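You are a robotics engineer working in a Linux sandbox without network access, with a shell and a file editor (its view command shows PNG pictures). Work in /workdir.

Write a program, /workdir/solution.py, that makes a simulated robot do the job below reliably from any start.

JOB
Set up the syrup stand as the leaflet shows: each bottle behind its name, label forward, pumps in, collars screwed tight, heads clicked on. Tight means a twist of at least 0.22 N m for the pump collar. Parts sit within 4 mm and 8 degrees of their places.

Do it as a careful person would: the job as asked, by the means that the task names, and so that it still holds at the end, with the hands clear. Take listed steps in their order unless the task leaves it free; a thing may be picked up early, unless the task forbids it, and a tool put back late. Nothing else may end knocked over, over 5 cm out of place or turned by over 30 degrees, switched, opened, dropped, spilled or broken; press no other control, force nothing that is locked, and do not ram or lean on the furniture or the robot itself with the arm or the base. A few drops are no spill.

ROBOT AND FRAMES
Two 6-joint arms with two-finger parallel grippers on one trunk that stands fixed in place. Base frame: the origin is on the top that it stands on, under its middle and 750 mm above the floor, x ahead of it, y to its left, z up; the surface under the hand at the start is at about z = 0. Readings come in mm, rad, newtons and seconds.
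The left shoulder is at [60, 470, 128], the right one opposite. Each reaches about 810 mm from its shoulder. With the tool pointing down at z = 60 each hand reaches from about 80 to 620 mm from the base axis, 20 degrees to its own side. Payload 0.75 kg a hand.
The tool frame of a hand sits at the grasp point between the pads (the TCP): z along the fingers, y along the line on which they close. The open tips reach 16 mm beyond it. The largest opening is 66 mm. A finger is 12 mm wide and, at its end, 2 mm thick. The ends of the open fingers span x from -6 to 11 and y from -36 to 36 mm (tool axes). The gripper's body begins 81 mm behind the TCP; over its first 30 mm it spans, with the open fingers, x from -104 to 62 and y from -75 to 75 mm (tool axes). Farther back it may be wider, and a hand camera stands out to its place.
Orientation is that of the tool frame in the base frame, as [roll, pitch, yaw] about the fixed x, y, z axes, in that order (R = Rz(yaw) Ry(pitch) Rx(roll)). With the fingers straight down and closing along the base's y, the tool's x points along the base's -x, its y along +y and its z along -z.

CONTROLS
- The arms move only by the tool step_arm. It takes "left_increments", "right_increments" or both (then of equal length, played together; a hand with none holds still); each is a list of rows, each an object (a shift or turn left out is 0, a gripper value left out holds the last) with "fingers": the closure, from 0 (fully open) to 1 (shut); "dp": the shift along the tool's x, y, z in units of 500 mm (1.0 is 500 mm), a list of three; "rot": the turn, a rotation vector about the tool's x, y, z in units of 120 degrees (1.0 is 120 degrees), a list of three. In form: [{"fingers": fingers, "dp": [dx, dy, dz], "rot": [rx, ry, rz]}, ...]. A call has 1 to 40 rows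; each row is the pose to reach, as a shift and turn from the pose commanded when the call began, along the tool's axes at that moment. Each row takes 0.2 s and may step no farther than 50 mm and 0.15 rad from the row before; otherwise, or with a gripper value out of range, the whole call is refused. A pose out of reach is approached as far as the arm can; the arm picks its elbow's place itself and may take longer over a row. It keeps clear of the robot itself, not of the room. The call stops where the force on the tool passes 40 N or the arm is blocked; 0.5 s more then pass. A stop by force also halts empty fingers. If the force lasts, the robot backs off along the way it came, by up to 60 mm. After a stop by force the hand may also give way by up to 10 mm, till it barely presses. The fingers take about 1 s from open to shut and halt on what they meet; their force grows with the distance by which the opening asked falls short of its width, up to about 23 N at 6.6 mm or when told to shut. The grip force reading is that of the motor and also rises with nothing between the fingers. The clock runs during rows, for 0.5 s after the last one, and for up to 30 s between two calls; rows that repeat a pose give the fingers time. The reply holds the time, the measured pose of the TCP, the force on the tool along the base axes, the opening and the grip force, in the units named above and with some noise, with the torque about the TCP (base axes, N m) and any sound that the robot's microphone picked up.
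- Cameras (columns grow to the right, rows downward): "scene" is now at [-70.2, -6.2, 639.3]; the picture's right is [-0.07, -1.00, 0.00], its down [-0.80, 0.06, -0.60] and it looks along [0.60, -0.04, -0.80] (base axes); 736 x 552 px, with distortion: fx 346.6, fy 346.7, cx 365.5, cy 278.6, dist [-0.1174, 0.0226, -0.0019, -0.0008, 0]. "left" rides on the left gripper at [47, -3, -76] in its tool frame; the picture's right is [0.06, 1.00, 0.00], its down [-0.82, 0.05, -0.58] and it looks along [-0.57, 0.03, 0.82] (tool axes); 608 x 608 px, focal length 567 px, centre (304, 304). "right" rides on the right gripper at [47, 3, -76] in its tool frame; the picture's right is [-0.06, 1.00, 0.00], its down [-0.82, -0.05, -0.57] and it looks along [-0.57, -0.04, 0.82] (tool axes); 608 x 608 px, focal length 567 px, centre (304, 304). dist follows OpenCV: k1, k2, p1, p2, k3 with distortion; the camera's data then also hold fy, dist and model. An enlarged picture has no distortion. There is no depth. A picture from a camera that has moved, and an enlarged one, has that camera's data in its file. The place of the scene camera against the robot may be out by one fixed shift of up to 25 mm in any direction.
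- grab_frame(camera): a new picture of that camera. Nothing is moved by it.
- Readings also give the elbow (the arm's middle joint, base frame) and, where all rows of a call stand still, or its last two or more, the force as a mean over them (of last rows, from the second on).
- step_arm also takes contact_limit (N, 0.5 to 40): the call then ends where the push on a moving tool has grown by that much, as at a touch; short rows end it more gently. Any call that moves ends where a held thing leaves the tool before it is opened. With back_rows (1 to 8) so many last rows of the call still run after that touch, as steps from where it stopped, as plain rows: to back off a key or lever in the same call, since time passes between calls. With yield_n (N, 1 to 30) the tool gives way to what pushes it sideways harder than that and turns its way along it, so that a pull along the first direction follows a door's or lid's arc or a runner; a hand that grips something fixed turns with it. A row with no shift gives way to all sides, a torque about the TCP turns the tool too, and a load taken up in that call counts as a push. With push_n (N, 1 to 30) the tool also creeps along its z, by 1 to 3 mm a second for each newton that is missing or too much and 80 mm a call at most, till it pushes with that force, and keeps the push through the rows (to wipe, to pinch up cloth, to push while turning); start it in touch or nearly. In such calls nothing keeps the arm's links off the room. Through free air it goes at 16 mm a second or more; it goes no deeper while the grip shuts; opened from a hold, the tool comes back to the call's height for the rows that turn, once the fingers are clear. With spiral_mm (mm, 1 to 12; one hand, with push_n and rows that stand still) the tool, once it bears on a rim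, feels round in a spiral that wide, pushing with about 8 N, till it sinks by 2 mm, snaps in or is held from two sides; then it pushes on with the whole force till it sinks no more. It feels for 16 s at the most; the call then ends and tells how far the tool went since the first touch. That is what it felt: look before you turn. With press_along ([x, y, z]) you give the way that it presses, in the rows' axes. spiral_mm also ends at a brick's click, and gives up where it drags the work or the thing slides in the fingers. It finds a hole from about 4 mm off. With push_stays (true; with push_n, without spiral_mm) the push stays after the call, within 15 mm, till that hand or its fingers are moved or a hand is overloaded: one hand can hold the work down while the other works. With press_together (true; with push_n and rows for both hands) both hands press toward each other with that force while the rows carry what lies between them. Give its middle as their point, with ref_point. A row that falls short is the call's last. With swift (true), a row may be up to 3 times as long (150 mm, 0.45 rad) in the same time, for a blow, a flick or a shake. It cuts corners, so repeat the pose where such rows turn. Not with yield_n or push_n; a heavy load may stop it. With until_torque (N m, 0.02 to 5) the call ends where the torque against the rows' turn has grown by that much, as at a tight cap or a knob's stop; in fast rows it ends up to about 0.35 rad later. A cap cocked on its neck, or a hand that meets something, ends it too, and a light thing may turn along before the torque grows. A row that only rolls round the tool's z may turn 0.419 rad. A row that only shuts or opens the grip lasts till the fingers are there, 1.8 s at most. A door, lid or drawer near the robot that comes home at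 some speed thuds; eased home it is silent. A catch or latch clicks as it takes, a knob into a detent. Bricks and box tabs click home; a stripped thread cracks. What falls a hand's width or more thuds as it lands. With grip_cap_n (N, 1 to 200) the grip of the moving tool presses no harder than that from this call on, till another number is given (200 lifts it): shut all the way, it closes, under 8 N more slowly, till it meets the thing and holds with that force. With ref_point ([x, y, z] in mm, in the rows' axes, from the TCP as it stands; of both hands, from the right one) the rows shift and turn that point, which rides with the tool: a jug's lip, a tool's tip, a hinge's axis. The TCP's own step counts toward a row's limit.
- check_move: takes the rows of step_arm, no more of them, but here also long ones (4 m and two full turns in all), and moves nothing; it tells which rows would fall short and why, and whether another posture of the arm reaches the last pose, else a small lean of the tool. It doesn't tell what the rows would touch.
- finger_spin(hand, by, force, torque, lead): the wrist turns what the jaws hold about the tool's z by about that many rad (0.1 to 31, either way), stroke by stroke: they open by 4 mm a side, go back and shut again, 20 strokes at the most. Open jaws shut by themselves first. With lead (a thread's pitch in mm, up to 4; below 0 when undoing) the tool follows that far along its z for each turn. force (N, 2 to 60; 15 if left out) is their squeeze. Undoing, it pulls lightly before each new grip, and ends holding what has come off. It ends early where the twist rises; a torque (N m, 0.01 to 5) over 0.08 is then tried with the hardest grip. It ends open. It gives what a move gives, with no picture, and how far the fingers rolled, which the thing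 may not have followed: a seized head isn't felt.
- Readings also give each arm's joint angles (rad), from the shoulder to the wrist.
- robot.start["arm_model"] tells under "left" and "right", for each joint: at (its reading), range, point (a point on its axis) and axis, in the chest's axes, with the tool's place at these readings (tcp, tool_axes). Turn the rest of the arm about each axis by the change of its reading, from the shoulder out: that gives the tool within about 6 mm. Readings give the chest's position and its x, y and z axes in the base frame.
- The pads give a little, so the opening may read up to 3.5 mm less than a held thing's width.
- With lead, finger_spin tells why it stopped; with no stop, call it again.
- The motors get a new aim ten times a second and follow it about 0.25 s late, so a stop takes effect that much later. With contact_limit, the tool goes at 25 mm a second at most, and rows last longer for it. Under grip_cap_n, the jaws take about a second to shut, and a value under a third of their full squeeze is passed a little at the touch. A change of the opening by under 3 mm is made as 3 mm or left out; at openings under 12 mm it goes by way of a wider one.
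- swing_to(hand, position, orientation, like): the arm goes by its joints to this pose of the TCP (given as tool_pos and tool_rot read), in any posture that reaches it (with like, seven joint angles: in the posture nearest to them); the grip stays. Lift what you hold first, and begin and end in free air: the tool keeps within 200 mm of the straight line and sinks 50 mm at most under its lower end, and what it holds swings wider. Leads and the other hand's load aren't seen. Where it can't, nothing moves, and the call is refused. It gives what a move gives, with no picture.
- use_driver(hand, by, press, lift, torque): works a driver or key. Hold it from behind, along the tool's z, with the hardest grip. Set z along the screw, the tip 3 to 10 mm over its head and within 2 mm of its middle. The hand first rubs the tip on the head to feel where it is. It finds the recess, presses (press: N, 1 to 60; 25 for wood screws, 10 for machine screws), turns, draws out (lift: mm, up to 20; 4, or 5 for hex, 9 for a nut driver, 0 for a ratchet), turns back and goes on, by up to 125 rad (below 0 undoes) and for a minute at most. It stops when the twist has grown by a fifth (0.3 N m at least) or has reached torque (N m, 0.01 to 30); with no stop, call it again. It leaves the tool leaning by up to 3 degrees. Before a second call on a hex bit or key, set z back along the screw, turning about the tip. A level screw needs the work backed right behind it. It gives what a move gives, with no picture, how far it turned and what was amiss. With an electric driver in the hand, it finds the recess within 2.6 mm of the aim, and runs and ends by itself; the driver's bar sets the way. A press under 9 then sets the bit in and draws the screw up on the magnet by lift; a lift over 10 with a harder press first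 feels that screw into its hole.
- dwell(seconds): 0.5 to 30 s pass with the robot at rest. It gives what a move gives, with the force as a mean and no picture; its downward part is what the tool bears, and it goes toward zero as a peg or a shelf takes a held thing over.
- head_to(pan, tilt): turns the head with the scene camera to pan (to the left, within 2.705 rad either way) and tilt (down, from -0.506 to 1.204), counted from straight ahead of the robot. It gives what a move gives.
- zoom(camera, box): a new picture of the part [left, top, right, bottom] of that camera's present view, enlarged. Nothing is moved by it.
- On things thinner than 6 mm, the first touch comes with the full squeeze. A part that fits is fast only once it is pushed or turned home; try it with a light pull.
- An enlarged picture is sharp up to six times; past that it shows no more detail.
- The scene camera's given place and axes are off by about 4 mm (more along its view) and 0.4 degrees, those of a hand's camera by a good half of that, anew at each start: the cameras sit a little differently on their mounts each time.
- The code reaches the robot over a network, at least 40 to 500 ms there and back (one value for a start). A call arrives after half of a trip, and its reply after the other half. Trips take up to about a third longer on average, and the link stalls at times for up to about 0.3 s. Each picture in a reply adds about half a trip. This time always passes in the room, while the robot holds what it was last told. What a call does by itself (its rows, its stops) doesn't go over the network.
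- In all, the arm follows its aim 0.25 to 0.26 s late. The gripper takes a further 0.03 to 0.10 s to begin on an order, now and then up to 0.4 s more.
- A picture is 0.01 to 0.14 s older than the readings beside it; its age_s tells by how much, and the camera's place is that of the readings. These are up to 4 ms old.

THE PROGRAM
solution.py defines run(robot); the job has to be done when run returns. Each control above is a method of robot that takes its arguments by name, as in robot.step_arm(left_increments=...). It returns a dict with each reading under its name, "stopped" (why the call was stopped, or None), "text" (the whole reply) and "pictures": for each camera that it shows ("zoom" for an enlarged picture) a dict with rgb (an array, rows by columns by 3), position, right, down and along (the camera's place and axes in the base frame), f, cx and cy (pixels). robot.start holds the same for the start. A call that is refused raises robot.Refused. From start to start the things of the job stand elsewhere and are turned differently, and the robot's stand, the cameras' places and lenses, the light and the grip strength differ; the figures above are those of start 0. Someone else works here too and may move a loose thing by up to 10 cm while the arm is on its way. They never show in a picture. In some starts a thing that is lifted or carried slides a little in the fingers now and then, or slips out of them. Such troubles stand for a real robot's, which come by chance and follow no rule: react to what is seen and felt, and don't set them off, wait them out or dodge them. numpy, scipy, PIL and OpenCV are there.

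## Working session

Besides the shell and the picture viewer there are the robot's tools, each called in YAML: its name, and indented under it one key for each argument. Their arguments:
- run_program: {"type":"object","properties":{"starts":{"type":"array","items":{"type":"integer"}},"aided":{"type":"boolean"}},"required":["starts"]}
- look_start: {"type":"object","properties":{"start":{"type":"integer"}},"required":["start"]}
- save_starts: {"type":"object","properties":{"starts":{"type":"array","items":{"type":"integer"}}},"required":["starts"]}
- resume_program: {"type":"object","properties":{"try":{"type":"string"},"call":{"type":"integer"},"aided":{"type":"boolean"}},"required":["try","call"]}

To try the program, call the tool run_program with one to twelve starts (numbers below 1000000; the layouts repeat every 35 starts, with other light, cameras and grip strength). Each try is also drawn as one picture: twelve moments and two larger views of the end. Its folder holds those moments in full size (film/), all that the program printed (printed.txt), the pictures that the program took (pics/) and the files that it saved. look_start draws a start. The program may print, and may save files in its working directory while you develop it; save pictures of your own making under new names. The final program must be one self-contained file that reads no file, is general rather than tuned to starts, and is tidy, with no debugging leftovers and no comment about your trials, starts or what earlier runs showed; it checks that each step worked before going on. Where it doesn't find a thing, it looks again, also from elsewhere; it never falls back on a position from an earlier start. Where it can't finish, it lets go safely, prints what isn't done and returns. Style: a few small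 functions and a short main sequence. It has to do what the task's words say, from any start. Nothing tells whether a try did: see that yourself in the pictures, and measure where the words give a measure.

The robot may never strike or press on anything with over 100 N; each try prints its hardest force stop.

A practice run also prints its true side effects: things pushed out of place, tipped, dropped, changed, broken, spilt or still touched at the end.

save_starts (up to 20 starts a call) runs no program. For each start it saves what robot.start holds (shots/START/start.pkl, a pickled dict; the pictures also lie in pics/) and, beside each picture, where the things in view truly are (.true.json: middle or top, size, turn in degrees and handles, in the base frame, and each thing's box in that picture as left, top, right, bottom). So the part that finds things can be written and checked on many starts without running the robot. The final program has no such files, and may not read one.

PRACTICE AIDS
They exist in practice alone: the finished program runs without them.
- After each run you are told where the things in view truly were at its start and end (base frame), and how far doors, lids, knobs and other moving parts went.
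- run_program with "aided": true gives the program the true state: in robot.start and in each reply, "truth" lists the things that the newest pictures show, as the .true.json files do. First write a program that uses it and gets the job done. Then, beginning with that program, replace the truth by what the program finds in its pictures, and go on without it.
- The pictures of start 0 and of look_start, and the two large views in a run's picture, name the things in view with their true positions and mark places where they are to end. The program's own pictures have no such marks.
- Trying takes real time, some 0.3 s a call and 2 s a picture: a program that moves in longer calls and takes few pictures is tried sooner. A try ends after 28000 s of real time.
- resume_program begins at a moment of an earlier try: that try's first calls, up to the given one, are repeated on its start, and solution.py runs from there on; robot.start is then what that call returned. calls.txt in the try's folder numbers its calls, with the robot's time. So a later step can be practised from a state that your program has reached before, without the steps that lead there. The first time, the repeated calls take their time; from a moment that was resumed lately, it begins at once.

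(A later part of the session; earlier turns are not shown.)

```bash
cd /workdir && cat src/c_fit.py src/d_arm.py
```

```text
# ---------------------------------------------------------------- fitting shapes to pictures

def sample(image, uv):
    return cv2.remap(image, np.float32(uv), None, cv2.INTER_LINEAR)


class View:
    """An undistorted picture with its camera and its edge maps."""

    def __init__(self, picture):
        self.rgb, self.f = picture["rgb"], picture["f"]
        self.centre = np.array([picture["cx"], picture["cy"]]) - 0.5
        axes = np.array([picture["right"], picture["down"], picture["along"]]).T
        self.pose = frame(picture["position"], Rotation.from_matrix(axes).as_matrix())
        level = np.log(cv2.GaussianBlur(np.float32(self.rgb), (0, 0), 0.8) + 15)
        self.gx, self.gy = cv2.Sobel(level, -1, 1, 0) / 8, cv2.Sobel(level, -1, 0, 1) / 8
        self.fingers, self.blockers, self.maps = [], [], {}

    def pixels(self, Q):
        """Pixels of points given in the camera's frame."""
        return Q[..., :2] / np.maximum(Q[..., 2:], 1) * self.f + self.centre

    def shows(self, Q):
        """Which points, given in the camera's frame, are in the picture and not hidden."""
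        uv = self.pixels(Q)
        ok = (uv > 3).all(-1) & (uv < np.array(self.rgb.shape[1::-1]) - 4).all(-1) & (Q[..., 2] > 20)
        for shape, T in self.fingers + self.blockers:
            M = inv(T) @ self.pose
            ok[ok] = ~shape.hides(apply(M, Q[ok]), M[:3, 3])
        return ok

    def colours(self, T, P):
        """Colours (0..1) at the points P of a thing that stands at T."""
        return sample(self.rgb, self.pixels(apply(inv(self.pose) @ T, P))[None])[0] / np.float32(255)

    def tint(self, T, P):
        """Hue and saturation at those points."""
        return cv2.cvtColor(np.median(self.colours(T, P), 0)[None, None], cv2.COLOR_RGB2HSV)[0, 0, :2]

    def edges(self, blur):
        """Edge strength (0..1) for eight directions, widened by `blur` pixels."""
        if blur not in self.maps:
            if blur:
                disc = cv2.getStructuringElement(cv2.MORPH_ELLIPSE, (blur | 1, blur | 1))
                maps = [cv2.GaussianBlur(cv2.dilate(m, disc), (0, 0), 0.6 * blur) for m in self.edges(0)]
            else:
                g = [np.sqrt(np.square(self.gx * np.cos(a) + self.gy * np.sin(a)).mean(2))
                     for a in np.arange(8) * np.pi / 8]
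                maps = [1 - 1 / (1 + np.square(np.maximum(g[k] - g[k - 4], 0) / 0.02)) for k in range(8)]
            self.maps[blur] = np.float32(maps)
            self.maps[blur][:, [0, -1]] = self.maps[blur][:, :, [0, -1]] = 0
        return self.maps[blur]

    def edge_at(self, blur, u, v, normal):
        maps = self.edges(blur)
        way = np.round(np.arctan2(normal[..., 1], normal[..., 0]) * 8 / np.pi).astype(int) % 8
        return maps[way, (v + 0.5).astype(int).clip(0, maps.shape[1] - 1),
                    (u + 0.5).astype(int).clip(0, maps.shape[2] - 1)]

    def trace(self, shape, M, i):
        """Pixels and normals of some edge points of a shape that stands at M in the camera's frame."""
        uv = self.pixels(apply(M, shape.points[i]))
        t = self.pixels(apply(M, shape.points[i] + shape.along[i])) - uv
        return uv, t[:, ::-1] * [1, -1] / (norm(t, axis=1, keepdims=True) + 1e-9)


def linearise(shape, view, to_camera, x, root):
    """The outline's pixels, their normals, their change with the whitened unknowns, and their weights."""
    M = to_camera(x)
    i = shape.outline(inv(M)[:3, 3])
    i = i[view.shows(apply(M, shape.points[i]))]
    uv, normal = view.trace(shape, M, i)
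    moved = [view.pixels(apply(to_camera(x + 1e-3 * column), shape.points[i])) for column in root.T]
    return uv, normal, (np.stack(moved, -1) - uv[..., None]) * 1e3, shape.weight[i]


def search(view, uv, normal, J, weight, z0, blurs, size=1500):
    """Coarse-to-fine random search for the step that lays the outline on edges."""
    rng, n = np.random.default_rng(0), len(z0)
    tries = np.vstack([np.zeros(n), 1.2 * rng.normal(size=(3 * size, n)) - z0])
    motion = np.einsum("nia,nib->ab", J, J) / len(J)
    for blur in blurs:
        u, v = (uv[:, k, None] + J[:, k] @ tries.T for k in (0, 1))
        score = weight @ view.edge_at(blur, u, v, normal[:, None]) / weight.sum() - 0.004 * np.square(tries + z0).sum(1)
        best = tries[np.argsort(-score)[:size // 15]]
        jitter = np.linalg.cholesky(inv(4 * np.eye(n) + motion * min(n, 6) / max(blur, 1) ** 2))
        tries = np.vstack([best, np.repeat(best, 14, 0) + rng.normal(size=(14 * len(best), n)) @ jitter.T])
    return best[0]


def snap(view, uv, normal, J, weight, z0, reach):
    """Robust least-squares step onto the nearest edges; also its information and the outline's support."""
    s = np.linspace(-reach, reach, 33)
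    at = uv[:, None] + s[:, None] * normal[:, None]
    g = np.square(sample(view.gx, at) * normal[:, None, :1] + sample(view.gy, at) * normal[:, None, 1:]).mean(2)
    strength = ((g > np.roll(g, 1, 1)) & (g >= np.roll(g, -1, 1)) & (np.abs(s) < reach)) * g / (g + 0.015 ** 2)
    j = (strength * np.exp(-2 * (s / reach) ** 2)).argmax(1)
    found, A, z = weight * strength[np.arange(len(j)), j], np.einsum("ni,nia->na", normal, J), np.zeros(len(z0))
    for _ in range(6):
        miss = s[j] - A @ z
        w = found / (1 + (4 * miss / reach) ** 2) / 1.5 ** 2
        info = A.T @ (A * w[:, None]) + np.eye(len(z))
        z = np.linalg.solve(info, A.T @ (w * s[j]) - z0)
    return z, info, found[np.abs(miss) < 0.6 * reach].sum() / weight.sum()


def fit(shape, view, to_camera, x0, spread, rough=((9, 9, 5, 5), (3, 3, 0, 0))):
    """Unknowns near x0 for which `to_camera(x)` lays the shape on the view; their spread; the support (0..1)."""
    root, z = np.linalg.cholesky(spread), np.zeros(len(x0))
    for stage in (*rough, 4, 3, 2.5, 2):
        outline = linearise(shape, view, to_camera, x0 + root @ z, root)
        if outline[3].sum() < 10:
            return x0, spread, 0.0
        if stage in rough:
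            z += search(view, *outline, z, stage)
        else:
            step, info, support = snap(view, *outline, z, stage)
            z += step
    return x0 + root @ z, root @ inv(info) @ root.T, support


def scan(shape, view, spots, yaws, step):
    """Rows (score, x, y, z, yaw) that tell how well the shape, stood on each spot, lies on the view's edges."""
    rows, to_camera, tiles = [np.zeros((0, 5))], inv(view.pose), spots // (25 * step)
    for tile in np.unique(tiles, axis=0):
        here = spots[(tiles == tile).all(1)]
        middle = here.mean(0)
        shifts = np.float32((here - middle) @ view.pose[:3, :3])
        blur, scores = int(np.clip(step * view.f / apply(to_camera, middle)[2], 3, 15)) | 1, []
        for yaw in yaws:
            M = to_camera @ upright(*middle, yaw)
            i = shape.outline(inv(M)[:3, 3])
            u, v = view.pixels(np.float32(apply(M, shape.points[i])) + shifts[:, None]).T
            scores.append(np.average(view.edge_at(blur, u, v, view.trace(shape, M, i)[1][:, None]), 0, shape.weight[i]))
        rows.append(np.c_[np.max(scores, 0), here, np.take(yaws, np.argmax(scores, 0))])
    return np.vstack(rows)


# ---------------------------------------------------------------- arms

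UPPER_ARM, ELBOW_OFFSET, FOREARM, WRIST = 305.94, 0.1974, 300.0, 199.7
JOINT_RANGE = np.array([[-3.0, -1.75, -1.0, -2.9, 0.25, -2.95], [3.0, 1.18, 3.05, 2.9, 2.15, 2.95]])
SAG, DEAD_BAND = np.array([0, 15, 6, 0, 1, 0]) / 1000, np.array([2.5, 10, 6, 2, 2, 2]) / 1000


class Arm:
    """One arm, moved in true poses: its readings are corrected by `error`, which is found by eye."""

    def __init__(self, robot, name):
        self.robot, self.name = robot, name
        self.shoulder = np.add(robot.start["arm_model"][name]["point"][1], robot.start["chest position"])
        # joint offsets, camera mount, arm base
        self.error = np.zeros(18)
        self.spread = spread_of([1.5, 1, 1, 4, 2, 1.5], [2] * 3, [0.3] * 3, [12, 12, 3], [0.3] * 3)
        self.way = np.zeros(6)  # the direction in which each joint last went
        self.friction = 5.0     # the most that `bears` has read in free air
        self.load = self.held = self.origin = None  # the part in the hand, its pose there, and where it was taken
        self.read(robot.start)
        self.mount = inv(self.forward(self.q)) @ View(robot.start["pictures"][name]).pose

    def forward(self, q):
        """Tool poses as read, for joint angles."""
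        waist, upper, fore = q[..., 0], q[..., 1] + ELBOW_OFFSET, q[..., 1] + q[..., 2]
        out, up = (UPPER_ARM * f(upper) + FOREARM * f(fore) for f in (np.sin, np.cos))
        R = (Rotation.from_euler("ZY", np.stack([waist, fore], -1)) * Rotation.from_euler("ZYZ", q[..., 3:])).as_matrix()
        return frame(self.shoulder + np.stack([out * np.cos(waist), out * np.sin(waist), up], -1) + WRIST * R[..., 2], R)

    def inverse(self, T):
        """Joint angles for tool poses as read."""
        x, y, z = (T[..., :3, 3] - WRIST * T[..., :3, 2] - self.shoulder).T
        bend = np.arccos(np.clip((x * x + y * y + z * z - UPPER_ARM ** 2 - FOREARM ** 2) / (2 * UPPER_ARM * FOREARM), -1, 1))
        upper = np.arctan2(np.hypot(x, y), z) - np.arctan2(FOREARM * np.sin(bend), UPPER_ARM + FOREARM * np.cos(bend))
        waist = np.arctan2(y, x)
        wrist = Rotation.from_euler("ZY", np.stack([waist, upper + bend], -1)).inv() * Rotation.from_matrix(T[..., :3, :3])
        return np.concatenate([np.stack([waist, upper - ELBOW_OFFSET, bend + ELBOW_OFFSET], -1), wrist.as_euler("ZYZ")], -1)

    def base(self, error=None):
        return frame(self.shoulder) @ nudge((self.error if error is None else error)[12:]) @ frame(-self.shoulder)

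    def tool(self, q=None, error=None):
        q, error = self.q if q is None else q, self.error if error is None else error
        return self.base(error) @ self.forward(q + np.radians(error[:6]))

    def camera(self, q=None, error=None):
        return self.tool(q, error) @ self.mount @ nudge((self.error if error is None else error)[6:12])

    def joints(self, T):
        """Joint readings at which the tool truly is at T."""
        return self.inverse(inv(self.base()) @ T) - np.radians(self.error[:6])

    def room(self, T):
        """How far the joints are from their ends (rad), and the wrist from the end of its reach (170 mm)."""
        q = self.joints(T)
        reach = (UPPER_ARM + FOREARM) * np.cos((q[..., 2] - ELBOW_OFFSET) / 2)
        return np.minimum(np.minimum(q - JOINT_RANGE[0], JOINT_RANGE[1] - q).min(-1), (600 - reach) / 170)

    def aimed(self, T, point, up=0):
        """Tool poses, shifted level till the camera sees a point that many degrees above the picture's middle."""
        camera = T @ self.mount @ nudge([0, 0, 0, up, 0, 0])
        eye, ray = camera[..., :3, 3], camera[..., :3, 2]
        return frame(point - eye - ray * (point[2] - eye[..., 2:]) / ray[..., 2:]) @ T

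    def bearing(self, T):
        """The direction from the shoulder to a pose."""
        return np.degrees(np.arctan2(*(T[:3, 3] - self.shoulder)[1::-1]))

    def line(self, poses, step=30):
        """Poses, one a row, on straight lines through the given ones, easing in and out."""
        marks = []
        for T in poses:
            yaw, *lean = Rotation.from_matrix((T @ DOWN)[:3, :3]).as_euler("ZYX", degrees=True)
            marks.append(np.r_[T[:3, 3], self.bearing(T) + wrap(yaw - self.bearing(T)), lean])
        rows = []
        for a, b in zip(marks, marks[1:]):
            size = max(norm((b - a)[:3]) / step, np.abs(b - a)[3:].sum() / 5.5)
            n = int(size + min(size, 2)) + 1
            speed = np.minimum(np.minimum(np.arange(n), np.arange(n)[::-1]) + 1, 3)
            rows += list(a + np.outer(speed.cumsum() / speed.sum(), b - a))
        rows = np.array(rows)
        return frame(rows[:, :3], Rotation.from_euler("ZYX", rows[:, 3:], degrees=True).as_matrix()) @ DOWN

    def read(self, reply):
        value = lambda key: np.array(reply[f"{self.name}_{key}"], float)
        self.q = self.inverse(frame(value("tool_pos"), Rotation.from_euler("xyz", value("tool_rot")).as_matrix()))
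        self.opening, self.twist = float(value("opening")), -value("moment") @ self.tool()[:3, 2]
        # the upward force on the tool, taken from the shoulder's torque, which friction blurs least
        (*out, up), (*level, vertical) = self.tool()[:3, 3] - self.shoulder, value("ft_force")
        self.bears = vertical - up * np.dot(level, out) / np.dot(out, out)
        return reply

    def rows(self, path):
        """Rows that lead through true poses; a joint that turns round is led across its dead band."""
        way, mark = self.way, self.q
        aims = [mark - SAG + way * DEAD_BAND]
        for q in self.joints(path):
            moved = np.abs(q - mark) > 0.002
            way, mark = np.where(moved, np.sign(q - mark), way), np.where(moved, q, mark)
            aims.append(q - SAG + way * DEAD_BAND)
        aims = self.forward(np.array(aims))
        return [{"dp": (D[:3, 3] / 500).tolist(), "rot": (rotvec(D) / np.radians(120)).tolist()}
                for D in inv(aims[0]) @ aims[1:]], way

    def play(self, rows, **options):
        return self.read(self.robot.step_arm(**{self.name + "_increments": rows}, **options))

    def follow(self, path, **options):
        if self.room(path).min() < -0.03:
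            raise Trouble(f"the {self.name} arm cannot reach")
        for part in np.array_split(path, len(path) // 39 + 1):
            rows, self.way = self.rows(part)
            reply = self.play(rows + rows[-1:], **options)
            if reply["stopped"]:
                break
        return reply

    def move(self, T, step=30, **options):
        return self.follow(self.line([self.tool(), T], step), **options)

    def settle(self, T):
        """Correct the tool's pose till the readings say that it is at T."""
        for _ in range(3):
            if max(norm((T - self.tool())[:3, 3] * [1, 1, 0.6]), 60 * norm(rotvec(inv(T) @ self.tool()))) > 1.3:
                self.move(T, 10)

    def creep(self, T, step, force=2.5):
        """Go on to T in short moves till the tool bears `force` or something snaps; tells whether it did snap."""
        way, miss = (T - self.tool())[:3, 3], 0
        for left in np.linspace(1, 0, int(norm(way) / step) + 2)[1:]:
            aim = frame(-left * way) @ T
            reply = self.move(aim + 0.35 * miss, 10)
            miss, snapped = self.tool() - aim, "snap" in reply["text"]
            if snapped or reply["stopped"] or self.bears > self.friction + force:
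                break
        if self.bears > self.friction + 1:
            self.move(frame(way / norm(way) * (self.friction - self.bears) / 2.5) @ self.tool(), 10)
        return snapped

    def grip(self, opening, **options):
        """Set the fingers' opening; 0 shuts them on what is between."""
        return self.play([{"fingers": float(np.clip(1 - opening / 66, 0, 1))}] * 2, **options)

    def roll(self, by, **options):
        """Turn the hand about its own axis (rad)."""
        n = int(abs(by) / 0.4) + 1
        return self.play([{"rot": [0, 0, np.degrees(by) * (k + 1) / n / 120]} for k in range(n)], **options)

    def look(self):
        view = View(self.robot.grab_frame(camera=self.name)["pictures"][self.name])
        view.q = self.inverse(view.pose @ inv(self.mount))
        view.pose, tool = self.camera(view.q), self.tool(view.q)
        view.fingers = [(shape, tool @ upright(y=side * self.opening / 2)) for side, shape in FINGERS.items()]
        if self.load:
            self.load.pose = tool @ self.held
        return view
```

```bash
cd /workdir && cat src/e_cell.py
```

```text
# ---------------------------------------------------------------- knowing where things are

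FIXED = 0.01  # the spread of what is not to be fitted


class Eyes:
    """What is on the table, in a frame whose heights count from the stand's foot."""

    def __init__(self, robot):
        self.robot, self.arms = robot, [Arm(robot, "left"), Arm(robot, "right")]
        self.things, self.slots, self.sunk, self.scene, self.stand = [], [], 0, None, None

    def others(self, *skip):
        """Shapes and poses of everything known but `skip`, the robot's own feet included."""
        feet = [(ARM_BASE.shape, arm.base() @ upright(*arm.shoulder[:2])) for arm in self.arms]
        return feet + [(MAST.shape, upright())] + [(t.kind.shape, t.pose) for t in self.things if t not in skip]

    def loose(self, kind):
        placed = [part for slot in self.slots for part in slot.parts]
        return [t for t in self.things if t.kind is kind and t not in placed]

    def missing(self, kind):
        return 3 - sum(t.kind is kind for t in self.things)

    def seat(self, slot, height=0):
        """A pose over a pocket's floor, with x towards the name plate."""
        return self.stand.pose @ upright(0, slot.y, 10 + height, 180)

    def zoom(self, corners):
        """An enlarged scene picture that takes in the given points."""
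        uv = self.scene.pixels(apply(inv(self.scene.pose), corners))
        limits = np.r_[uv.min(0).clip(0), np.minimum(uv.max(0), self.scene.rgb.shape[1::-1])]
        view = View(self.robot.zoom(camera="scene", box=[int(x) for x in limits])["pictures"]["zoom"])
        view.pose = raised(view.pose, -self.sunk)
        return view

    def locate(self, view, thing, sigmas, shape=None, **options):
        """The pose near the thing's own that matches the view best, and its support; turns are about its grip."""
        view.blockers, grip = self.others(thing), upright(z=thing.kind.grip)
        if len(thing.kind.yaws) == 1:
            sigmas = (*sigmas[:5], FIXED)
        moved = lambda x: thing.pose @ grip @ nudge(x) @ inv(grip)
        x, _, support = fit(shape or thing.kind.shape, view, lambda x: inv(view.pose) @ moved(x),
                            np.zeros(6), spread_of(sigmas), **options)
        return moved(x), support

    def in_sight(self, view, thing, points):
        view.blockers = self.others(thing)
        return view.shows(apply(inv(view.pose) @ thing.pose, points)).mean() > 0.7

    def find(self, kind, views, count, area=TABLE):
        """Add the best matches for things of a kind that stand on the table, `count` at the most."""
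        found, top = [], [0, 0, 0.75 * kind.shape.sparse[:, 2].max()]
        for view in views:
            view.blockers, spots = self.others(), grid(*[(*side, kind.step) for side in area], (1,))
            spots = spots[view.shows(apply(inv(view.pose), spots + top))]
            rows = scan(kind.shape, view, spots, kind.yaws, kind.step)
            for score, *spot, yaw in rows[np.argsort(-rows[:, 0])][:400]:
                if score < kind.sure - 0.1:
                    break
                view.blockers, thing = self.others(), Thing(kind, upright(*spot, yaw))
                if all(apart(t.pose, thing.pose) > 25 + kind.width for t in found) \
                        and view.shows(apply(inv(view.pose), [np.add(spot, top)]))[0]:
                    thing.pose, support = self.locate(view, thing, (kind.step, kind.step, 1.5, FIXED, FIXED, 4))
                    thing.quality = (score + support) / 2 * self.colour_fits(view, thing)
                    found.append(thing)
                    if thing.quality > kind.sure:
                        self.things.append(thing)
        best = sorted((t for t in found if t in self.things), key=lambda t: -t.quality)[:count]
        self.things = [t for t in self.things if t not in found] + best
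        return best

    @staticmethod
    def colour_fits(view, thing):
        """Note a bottle's hue; a collar has to be golden."""
        if thing.kind is BOTTLE:
            thing.hue = view.tint(thing.pose, box(-20, 20, -20, 20, 101, 101) + box(-23, 23, -18, 18, 99, 99))[0]
        if thing.kind is COLLAR:
            hue, saturation = view.tint(thing.pose, lathe((11, 18), (14, 16), n=12))
            return 28 < hue < 85 and saturation > 0.22
        return True

    def read_faces(self, view, bottle):
        """Note for each face that shows whether it has the label's rows: band, pale strip, name, pale field."""
        for yaw in range(0, 360, 90):
            eye = apply(inv(bottle.pose @ upright(yaw=yaw)), view.pose[:3, 3]) - (25, 0, 60)
            points = apply(upright(yaw=yaw), [(25, y, z + dz) for z in (82, 77, 70, 52) for dz in range(-4, 5)
                                              for y in range(-14, 15)])
            if eye[0] > 0.2 * norm(eye) and self.in_sight(view, bottle, points):
                colours = view.colours(bottle.pose, points).reshape(4, 9, -1, 3).mean(2)
                band, strip, name, paper = np.log(colours.min(2) + 0.04)
                pale = np.minimum(strip, paper)
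                bottle.faces[yaw] = np.minimum(pale - name, (pale - band) / 3).max() > 0.1

    def find_furniture(self):
        """Find the stand, which sets the heights and names the slots, the rack with its pumps, and the leaflet."""
        self.robot.head_to(pan=0, tilt=1.05)
        self.scene = View(self.robot.grab_frame(camera="scene")["pictures"]["scene"])
        whole = self.zoom(box(0, 650, -520, 400, 0, 270))
        if not self.find(STAND, [whole], 1):
            raise Trouble("the stand is not to be seen")
        self.stand = self.things[-1]
        close = self.zoom(apply(self.stand.pose, box(-60, 60, -150, 150, 0, 34)))
        pose, _ = self.locate(close, self.stand, (5, 5, 12, FIXED, FIXED, 1))
        self.slots = [Slot(y, close.tint(pose, grid((-42, -41), (y + 23, y + 30), (14, 24)))[0]) for y in (-85, 0, 85)]
        self.sunk = pose[2, 3]
        self.stand.pose, whole.pose = raised(pose, -self.sunk), raised(whole.pose, -self.sunk)
        self.find(LEAFLET, [whole], 1, ((400, 700), (-330, 330)))
        if not self.find(RACK, [whole], 1):
            raise Trouble("the rack is not to be seen")
        self.things += [Thing(PUMP, self.things[-1].pose @ upright(0, y, 124)) for y in (-55, 0, 55)]

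    def find_parts(self):
        """Forget the loose parts that have gone from their places and look for all that are missing."""
        views = [self.zoom(box(*TABLE[0], *side, 0, 140)) for side in ((-70, TABLE[1][1]), (TABLE[1][0], -40))]
        for kind in (BOTTLE, COLLAR, HEAD):
            for thing in self.loose(kind):
                seen = [view for view in views if self.in_sight(view, thing, kind.shape.sparse)]
                if seen and max(self.locate(view, thing, (2, 2, 2, FIXED, FIXED, 2))[1] for view in seen) < 0.62:
                    self.things.remove(thing)
        for kind in (BOTTLE, COLLAR, HEAD):
            if self.missing(kind):
                self.find(kind, views, self.missing(kind))


# ---------------------------------------------------------------- planning moves

CRUISE, HOVER, BLOCKED = 215, 45, 1e4  # the hand's least height under way; its distance for a last look; a cost
TILTS, YAWS = np.array([0, 10, -10, 20, -20, 30, -30, 45, -45]), np.arange(0, 360, 15)


def grasps(kind):
    """Tool poses in a part's frame, by tilt and yaw: as the fingers come, as they hold, and a penalty.

    Fingers that come at a head askew push its spout aside as they shut."""
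    yaws, skew = YAWS, 0 * YAWS
    if kind is HEAD:
        skew = np.tile(np.arange(-60, 61, 10), 2)
        yaws = skew + np.repeat([0, 180], 13)
    come, hold = (np.array([[hand_pose([0, 0, kind.grip], yaw, tilt) @ upright(z=-8 - abs(tilt) / 15) for yaw in row]
                            for tilt in TILTS]) for row in (yaws, yaws - skew + skew.clip(-40, 40)))
    return come, hold, 0.8 * np.abs(TILTS)[:, None] + np.maximum(np.abs(skew) - 25, 0)


class Cell(Eyes):
    """The two arms among the things."""

    def cost(self, arm, poses, opening, skip=(), loaded=False, margin=22):
        """A penalty for each tool pose that comes near a thing, the table or the end of the arm's reach."""
        balls = hand_balls(opening)
        if loaded:
            balls = np.vstack([balls, np.pad(apply(arm.held, arm.load.kind.shape.sparse), ((0, 0), (0, 1)))])
        P = apply(poses, balls[:, :3])
        gaps = [shape.distance(apply(inv(T), P)) for shape, T in self.others(arm.load, *skip)]
        gap = (np.min(gaps + [np.where(balls[:, 3] > 15, P[..., 2], np.inf)], 0) - balls[:, 3]).min(1)
        room = arm.room(poses)
        return (np.maximum(margin - gap, 0) ** 3 / 80 + np.square(np.maximum(0.35 - room, 0)) * 500
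                + BLOCKED * ((gap < -2) | (room < 0)))

    def site_cost(self, arm, kind, site, G):
        """The penalty for taking or leaving a part at `site` with each of the grasps G."""
        T = (site @ G).reshape(-1, 4, 4)
        own = [t for t in self.things if t.kind.grip and apart(t.pose, site) < 15]
        back = T @ upright(z=-HOVER)
        poses = (T, (T + back) / 2, back, raised(T, 30), raised(T, kind.stages[0]), at_least(back, 120),
                 at_least(back, 165), at_least(back, CRUISE))
        return np.max([self.cost(arm, P, kind.opening, own) for P in poses], 0).reshape(G.shape[:-2])

    def plan(self, thing, start, goal):
        """Cost, arm and grasp (as the fingers come, as they hold) for one hand to bring a part from start to goal."""
        options, (come, hold, penalty) = [], grasps(thing.kind)
        for arm in self.arms:
            if max(apart(site, frame(arm.shoulder)) for site in (start, goal)) < 750:
                leave = self.site_cost(arm, thing.kind, goal, hold)
                if len(thing.kind.yaws) == 1:
                    leave = leave.min(1, keepdims=True)
                total = self.site_cost(arm, thing.kind, start, come) + leave + penalty
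                for other, grasp in thing.tried:
                    total += 120 * (other is arm) * np.exp(-np.square(come - grasp)[..., :3, :3].sum((2, 3)) / 0.4)
                best = np.unravel_index(total.argmin(), total.shape)
                options.append((total[best], arm, come[best], hold[best]))
        return min(options, key=lambda option: option[0], default=(2 * BLOCKED, None, None, None))

    def halfway(self, thing, goal):
        """Cost and pose of the best free place on the table for taking a part anew."""
        spots = grid((130, 431, 20), (-160, 161, 20), (10, 11))
        free = np.min([shape.distance(apply(inv(T), spots)) for shape, T in self.others(thing)], 0) > 55
        spots = sorted(spots[free], key=lambda p: max(norm(p - site[:3, 3]) for site in (thing.pose, goal)))[:9:2]
        sites = [upright(x, y, 0, yaw) for x, y, _ in spots for yaw in (180, 270, 90)[:len(thing.kind.yaws)]]
        costs = [self.plan(thing, thing.pose, site)[0] + self.plan(thing, site, goal)[0] for site in sites]
        return (min(costs), sites[np.argmin(costs)]) if sites else (BLOCKED, None)

    def route(self, arm, T):
        """The best path to T: up, across, by way of one more point if need be, and down."""
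        start, options = arm.tool(), []
        floor = max(start[2, 3], T[2, 3]) if arm.load else CRUISE
        direct = arm.line([start, T])
        middle = direct[len(direct) // 2]
        shifts = sorted(grid((-180, 181, 45), (-180, 181, 45)), key=norm)
        for shift, z in product(shifts, floor + np.array([0, 15, 45, 90, 150])):
            detour = norm(shift) + z - floor
            if options and min(cost for cost, _ in options) < detour / 3:
                continue
            via = [upright(*shift) @ middle] if shift.any() else []
            path = arm.line([start, *at_least(np.array([start, *via, T]), z), T])
            options.append((self.cost(arm, path, arm.opening, loaded=bool(arm.load)).sum() + detour / 3, path))
        cost, path = min(options, key=lambda option: option[0])
        if cost > BLOCKED:
            raise Trouble(f"there is no free way for the {arm.name} hand")
        return path

    def park(self, *arms):
        for arm in arms or self.arms:
            T = hand_pose([320, np.sign(arm.shoulder[1]) * 480, 280], 0)
            if apart(arm.tool(), T) > 30 or arm.tool()[2, 3] < 250:
                arm.follow(self.route(arm, T))

    def travel(self, arm, T):
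        self.park(*[other for other in self.arms if other is not arm])
        if arm.follow(self.route(arm, T))["stopped"] or norm((arm.tool() - T)[:3, 3]) > 20:
            raise Trouble(f"the {arm.name} hand was stopped on its way")
        arm.friction = np.clip(arm.bears, arm.friction, 9)

    def observe(self, point, yaw, tilt=0, arms=None):
        """Look at a point with a hand's camera, as nearly towards `yaw` as the arms allow."""
        options, turns = [], grid((-90, 91, 15), (-30, 46, 15))
        for arm in arms or self.arms:
            poses = arm.aimed(np.array([hand_pose([0, 0, CRUISE], yaw + turn, lean) for turn, lean in turns]), point)
            cost = self.cost(arm, poses, 66, margin=30) + 0.5 * np.abs(turns - (0, tilt)).sum(1)
            options.append((cost.min(), arm, poses[cost.argmin()]))
        _, arm, T = min(options, key=lambda option: option[0])
        self.travel(arm, T)
        return arm.look()

    def calibrate(self, arm):
        """Learn how far the arm's readings are off, from views of the stand."""
        side, good = np.sign(arm.shoulder[1]), 0
        for turn, tilt, along in ((0, 0, 40), (65, 0, 0), (20, 15, 60), (-45, 30, 40), (-25, -15, 0), (-110, 0, 60)):
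            point = apply(self.stand.pose, [0, side * along, 20])
            view = self.observe(point, arm.bearing(self.stand.pose) + side * turn, tilt, [arm])
            view.blockers = self.others(self.stand)
            *found, support = fit(STAND.shape, view, lambda error: inv(arm.camera(view.q, error)) @ self.stand.pose,
                                  arm.error, arm.spread + spread_of([0.03] * 6, [0] * 12))
            if support > 0.6:
                arm.error, arm.spread, good = *found, good + 1
        if good < 3:
            raise Trouble(f"the {arm.name} hand's camera does not make out the stand")

    def survey(self):
        self.park()
        self.find_parts()

    def seek(self, kind):
        """The loose parts of a kind; if some are missing, they are looked for with the hands' cameras too."""
        for point in grid((400, 100, -130), (-400, 330, 140), (10, 11)):
            if self.missing(kind) and kind is not PUMP:
                arm = self.arms[int(point[1] < 0)]
                self.find(kind, [self.observe(point, arm.bearing(frame(point)), arms=[arm])], self.missing(kind))
        if not self.loose(kind):
            raise Trouble(f"no {kind.name} is to be found")
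        return self.loose(kind)
```

```bash
cd /workdir && cat src/f_job.py
```

```text
# ---------------------------------------------------------------- handling

def sight(cell, arm, thing, sigmas):
    """Correct a thing's pose by a look from the hand; forget a loose one that is not there."""
    pose, support = cell.locate(arm.look(), thing, sigmas)
    if support < 0.45:
        if thing.kind is not PUMP and thing in cell.loose(thing.kind):
            cell.things.remove(thing)
        raise Trouble(f"a {thing.kind.name} is not where it should be")
    thing.pose = pose


def gauge(cell, arm):
    """Check that the hand still holds its part and measure how, since it may have slid; gives the picture."""
    if abs(arm.opening - arm.load.kind.width) > 4:
        raise Trouble(f"a {arm.load.kind.name} has slipped from the fingers")
    view = arm.look()
    near, far = (cell.locate(view, arm.load, s) for s in ((1.5, 1.5, 1.5, 1, 1, 2), (3, 3, 5, 6, 6, 5)))
    pose, support = far if far[1] > near[1] + 0.08 else near
    if support > 0.45:
        arm.load.pose, arm.held = pose, inv(arm.tool(view.q)) @ pose
    return view


def close_in(cell, arm, thing, grasp):
    """From just above, bring the open fingers round a thing."""
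    sight(cell, arm, thing, (4, 4, 2, FIXED, FIXED, 4))
    arm.move(thing.pose @ grasp @ upright(z=-27), 10)
    arm.creep(thing.pose @ grasp, 10)
    if norm((thing.pose @ grasp - arm.tool())[:3, 3]) > 7:
        raise Trouble(f"the fingers met something on their way to a {thing.kind.name}")
    sight(cell, arm, thing, (1.5, 1.5, 1, FIXED, FIXED, 2))
    arm.settle(thing.pose @ grasp)


def pick(cell, thing, goal):
    """Lift a part with the hand and grasp that suit its goal; gives the arm."""
    cost, arm, come, hold = cell.plan(thing, thing.pose, goal)
    if cost > BLOCKED:
        raise Trouble(f"a {thing.kind.name} is out of reach")
    thing.tried.append((arm, come))
    arm.grip(thing.kind.opening, grip_cap_n=200)
    cell.travel(arm, thing.pose @ come @ upright(z=-HOVER))
    close_in(cell, arm, thing, come)
    held = inv(arm.tool()) @ thing.pose @ come @ inv(hold)
    arm.grip(0)
    if abs(arm.opening - thing.kind.width) > 4:
        raise Trouble(f"the fingers missed a {thing.kind.name}")
    arm.load, arm.origin = thing, thing.pose
    arm.held = upright(y=-apply(held, [0, 0, thing.kind.grip])[1]) @ held
    arm.move(raised(arm.tool(), thing.kind.stages[0]), 15)
    gauge(cell, arm)
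    return arm


def take_aim(cell, arm, base, shift):
    """Look at the held part and at what it goes onto; gives how far that is off, or `shift` if it does not show."""
    view = gauge(cell, arm)
    pose, support = cell.locate(view, base, (1.5, 1.5, 1, FIXED, FIXED, 0.3)) if base else (None, 0)
    return (pose - base.pose)[:3, 3] if support > 0.6 else shift


def lower(cell, arm, goal, base):
    """Line the held part up by eye and lower it till it is home; gives its pose there."""
    kind = arm.load.kind
    shift = take_aim(cell, arm, base, np.zeros(3))
    over = lambda height: frame(shift + (0, 0, height)) @ goal @ inv(arm.held)
    arm.move(over(kind.stages[0]), 15)
    for force in (3, 5, 8):
        arm.move(over(kind.stages[1]), 10)
        shift = take_aim(cell, arm, base, shift)
        arm.creep(over(-4), min(kind.stages[1] / 5, 10), force)
        gauge(cell, arm)
        if (arm.tool() - over(0))[2, 3] < (2.8 if base and kind is HEAD else 7):
            return frame(shift) @ goal
    raise Trouble(f"a {kind.name} does not go home")


def place(cell, arm, goal, base=None):
    """Put the held part at `goal` and let go; `base` is the thing that it goes into or onto."""
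    thing, kind = arm.load, arm.load.kind
    if len(kind.yaws) == 1:
        turns = np.array([upright(yaw=yaw) for yaw in YAWS])
        cost = cell.site_cost(arm, kind, goal, turns @ inv(arm.held))
        goal = goal @ turns[np.argmin(cost + 0.03 * np.abs(wrap(YAWS + yaw_of(goal) - yaw_of(thing.pose))))]
    T = raised(goal, kind.stages[0]) @ inv(arm.held)
    if base and kind in (COLLAR, HEAD):  # the part would hide its base
        aside = arm.aimed(T, np.r_[goal[:2, 3], 165], 22)
        T = aside if cell.cost(arm, aside[None], arm.opening, loaded=True)[0] < 60 else T
    cell.travel(arm, T)
    thing.pose = lower(cell, arm, goal, base)
    thing.tried, arm.load = [], None
    arm.grip(kind.opening)
    arm.move(arm.tool() @ upright(z=-HOVER), 15)


def ease(cell, thing, goal, direct):
    """Set a part down elsewhere first if that makes its way much easier than `direct`."""
    if direct > 90:
        cost, site = cell.halfway(thing, goal)
        if cost + 50 < direct:
            place(cell, pick(cell, thing, site), site)


def put_on(cell, thing, slot):
    """Bring a part to its place in a slot and check that it sits there."""
    goal, base = cell.seat(slot, thing.kind.seat), (slot.parts or [cell.stand])[-1]
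    if slot.parts:
        goal[:2, 3] = base.pose[:2, 3]
    if thing.kind is not PUMP:
        ease(cell, thing, goal, cell.plan(thing, thing.pose, goal)[0])
    arm = pick(cell, thing, goal)
    place(cell, arm, goal, base)
    sight(cell, arm, thing, (1.5, 1.5, 2.5, 1, 1, 3))
    if thing.pose[2, 3] > goal[2, 3] + 4 or apart(thing.pose, goal) > 5:
        raise Trouble(f"a {thing.kind.name} does not sit right")
    thing.pose = upright(*thing.pose[:2, 3], goal[2, 3], yaw_of(thing.pose))
    slot.parts.append(thing)


def recover(cell):
    """Put back what a hand still holds, and draw the hands clear."""
    for arm in cell.arms:
        if arm.load and abs(arm.opening - arm.load.kind.width) > 4:
            cell.things.remove(arm.load)
            arm.load = None
        if arm.load:
            place(cell, arm, arm.origin)
        elif arm.tool()[2, 3] < CRUISE:
            arm.grip(max(arm.opening + 12, 40) if arm.opening < 36 else arm.opening, grip_cap_n=200)
            arm.move(at_least(arm.tool(), CRUISE), 15)


# ---------------------------------------------------------------- the steps of the leaflet

def turn_to_label(cell, bottle):
    """Look at a bottle's faces till it is clear which has the label; its x then points that way."""
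    cell.read_faces(cell.zoom(apply(bottle.pose, box(-45, 45, -45, 45, 0, 140))), bottle)
    for yaw in sorted(range(0, 360, 90), key=lambda yaw: -abs(wrap(yaw_of(bottle.pose) + yaw))):
        if not any(bottle.faces.values()) and len(bottle.faces) < 3 and yaw not in bottle.faces:
            view = cell.observe(apply(bottle.pose, [0, 0, 70]), yaw_of(bottle.pose) + yaw + 180, 15)
            pose, support = cell.locate(view, bottle, (4, 4, 2, FIXED, FIXED, 3))
            if support > 0.5:
                bottle.pose = pose
                cell.read_faces(view, bottle)
    yaw = max(range(0, 360, 90), key=lambda yaw: bottle.faces.get(yaw, 0.5))
    bottle.pose = bottle.pose @ upright(yaw=yaw)
    bottle.faces = {(face - yaw) % 360: score for face, score in bottle.faces.items()}


def make_room(cell, slot):
    """Move out the small parts that will be hemmed in once a bottle stands in this slot."""
    for thing in cell.loose(COLLAR) + cell.loose(HEAD):
        if apart(thing.pose, cell.seat(slot)) < 150:
            goal = cell.seat(cell.slots[1], thing.kind.seat)
            now = cell.plan(thing, thing.pose, goal)[0]
            cell.things.append(Thing(BOTTLE, cell.seat(slot)))
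            later = cell.plan(thing, thing.pose, goal)[0]
            cell.things.pop()
            if later > now + 60:
                ease(cell, thing, goal, later)


def set_bottle(cell, slot):
    make_room(cell, slot)
    bottles, slots = cell.seek(BOTTLE), [s for s in cell.slots if not s.parts]
    pairs = linear_sum_assignment([[abs(wrap(s.hue - b.hue)) for b in bottles] for s in slots])
    bottle = {slots[i]: bottles[j] for i, j in zip(*pairs)}.get(slot)
    if not bottle:
        raise Trouble("a bottle is not to be found")
    turn_to_label(cell, bottle)
    put_on(cell, bottle, slot)
    cell.survey()
    view, bottle.faces = cell.zoom(apply(bottle.pose, box(-45, 45, -45, 45, 0, 140))), {}
    bottle.pose = cell.locate(view, bottle, (1.5, 1.5, 1, FIXED, FIXED, 2))[0]
    cell.read_faces(view, bottle)
    if not bottle.faces.get(0, True):
        slot.parts.remove(bottle)
        raise Trouble("a label does not face forward")


def easiest(cell, kind, slot):
    return min(cell.seek(kind), key=lambda t: cell.plan(t, t.pose, cell.seat(slot, kind.seat))[0])


def set_pump(cell, slot):
    put_on(cell, easiest(cell, PUMP, slot), slot)


def set_collar(cell, slot):
    put_on(cell, easiest(cell, COLLAR, slot), slot)


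def tighten(arm):
    """Turn on in small steps with the full grip; tells whether the twist rose well over what is asked."""
    arm.roll(0.06)
    friction = arm.twist
    arm.grip(0, grip_cap_n=200)
    for _ in range(16):
        arm.roll(0.05)
        if arm.twist - friction > 0.33:
            return True
    return False


def come_over(cell, thing, grasp, opening):
    """Bring the hand that reaches best over a part in the stand; gives the arm and the grasp, turned to suit it."""
    options = [(arm, upright(yaw=arm.bearing(thing.pose) - yaw_of(thing.pose)) @ grasp) for arm in cell.arms]
    arm, grasp = max(options, key=lambda option: option[0].room(thing.pose @ option[1]))
    arm.grip(opening, grip_cap_n=200)
    cell.travel(arm, thing.pose @ grasp @ upright(z=-HOVER))
    return arm, grasp


def screw(cell, slot):
    """Run a collar down stroke by stroke with a light grip, then tighten it."""
    collar, snug, straight = slot.parts[2], False, hand_pose([0, 0, COLLAR.grip + 8], 0)
    arm, grasp = come_over(cell, collar, straight, COLLAR.opening)
    close_in(cell, arm, collar, grasp)
    for _ in range(9):
        arm.roll((-1 if snug else -2.7) - arm.q[5])
        sight(cell, arm, collar, (1.5, 1.5, 2.5, FIXED, FIXED, FIXED))
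        arm.settle(upright(*collar.pose[:3, 3], yaw_of(arm.tool() @ DOWN)) @ straight)
        if snug and tighten(arm):
            break
        arm.grip(0, grip_cap_n=10)
        snug = bool(arm.roll(2.7 - arm.q[5], push_n=3, until_torque=0.1)["stopped"])
        arm.grip(COLLAR.opening)
    else:
        raise Trouble("a collar does not get tight")
    arm.grip(COLLAR.opening)
    arm.move(raised(arm.tool(), HOVER), 15)
    sight(cell, arm, collar, (1.5, 1.5, 2.5, FIXED, FIXED, FIXED))
    if collar.pose[2, 3] - cell.seat(slot, TIGHT)[2, 3] > 3.5:
        raise Trouble("a collar is stuck before it is down")
    collar.pose[2, 3] = cell.seat(slot, TIGHT)[2, 3]


def set_head(cell, slot):
    put_on(cell, easiest(cell, HEAD, slot), slot)


def click(cell, slot):
    """Press a head home with the shut fingertips."""
    head, home = slot.parts[3], cell.seat(slot, CLICKED)
    arm, grasp = come_over(cell, head, hand_pose([0, 0, 38], 0), 40)
    sight(cell, arm, head, (2, 2, 2, FIXED, FIXED, 3))
    arm.grip(0)
    arm.move(raised(head.pose @ grasp, 14), 10)
    snapped = arm.creep(raised(head.pose @ grasp, -24), 3.5, 27)
    arm.move(raised(head.pose @ grasp, 25), 12)
    arm.grip(HEAD.opening)
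    sight(cell, arm, head, (2, 2, 4, FIXED, FIXED, 3))
    if not snapped and head.pose[2, 3] > home[2, 3] + 2.5:
        raise Trouble("a head does not click")


STEPS = {"bottle in": set_bottle, "pump in": set_pump, "collar on": set_collar, "collar tight": screw,
         "head on": set_head, "head clicked": click}


def work(cell):
    """Do each step for all three slots; after a mishap, clear up, look round and try again."""
    failures = Counter()
    while (slot := min(cell.slots, key=lambda s: (s.done, -s.y if s.done else s.y))).done < len(STEPS):
        try:
            list(STEPS.values())[slot.done](cell, slot)
            slot.done += 1
        except Trouble as trouble:
            failures[slot, slot.done] += 1
            if failures[slot, slot.done] > 5:
                raise
            print(f"Trying again: {trouble}.")
            recover(cell)
            cell.survey()


def run(robot):
    cell = Cell(robot)
    try:
        cell.park()
        cell.find_furniture()
        cell.find_parts()
        for arm in cell.arms:
            cell.calibrate(arm)
        cell.survey()
        work(cell)
    except Trouble as trouble:
        print(f"Stopped: {trouble}. Not done:", [list(STEPS)[slot.done:] for slot in cell.slots])
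        recover(cell)
    cell.park()
```

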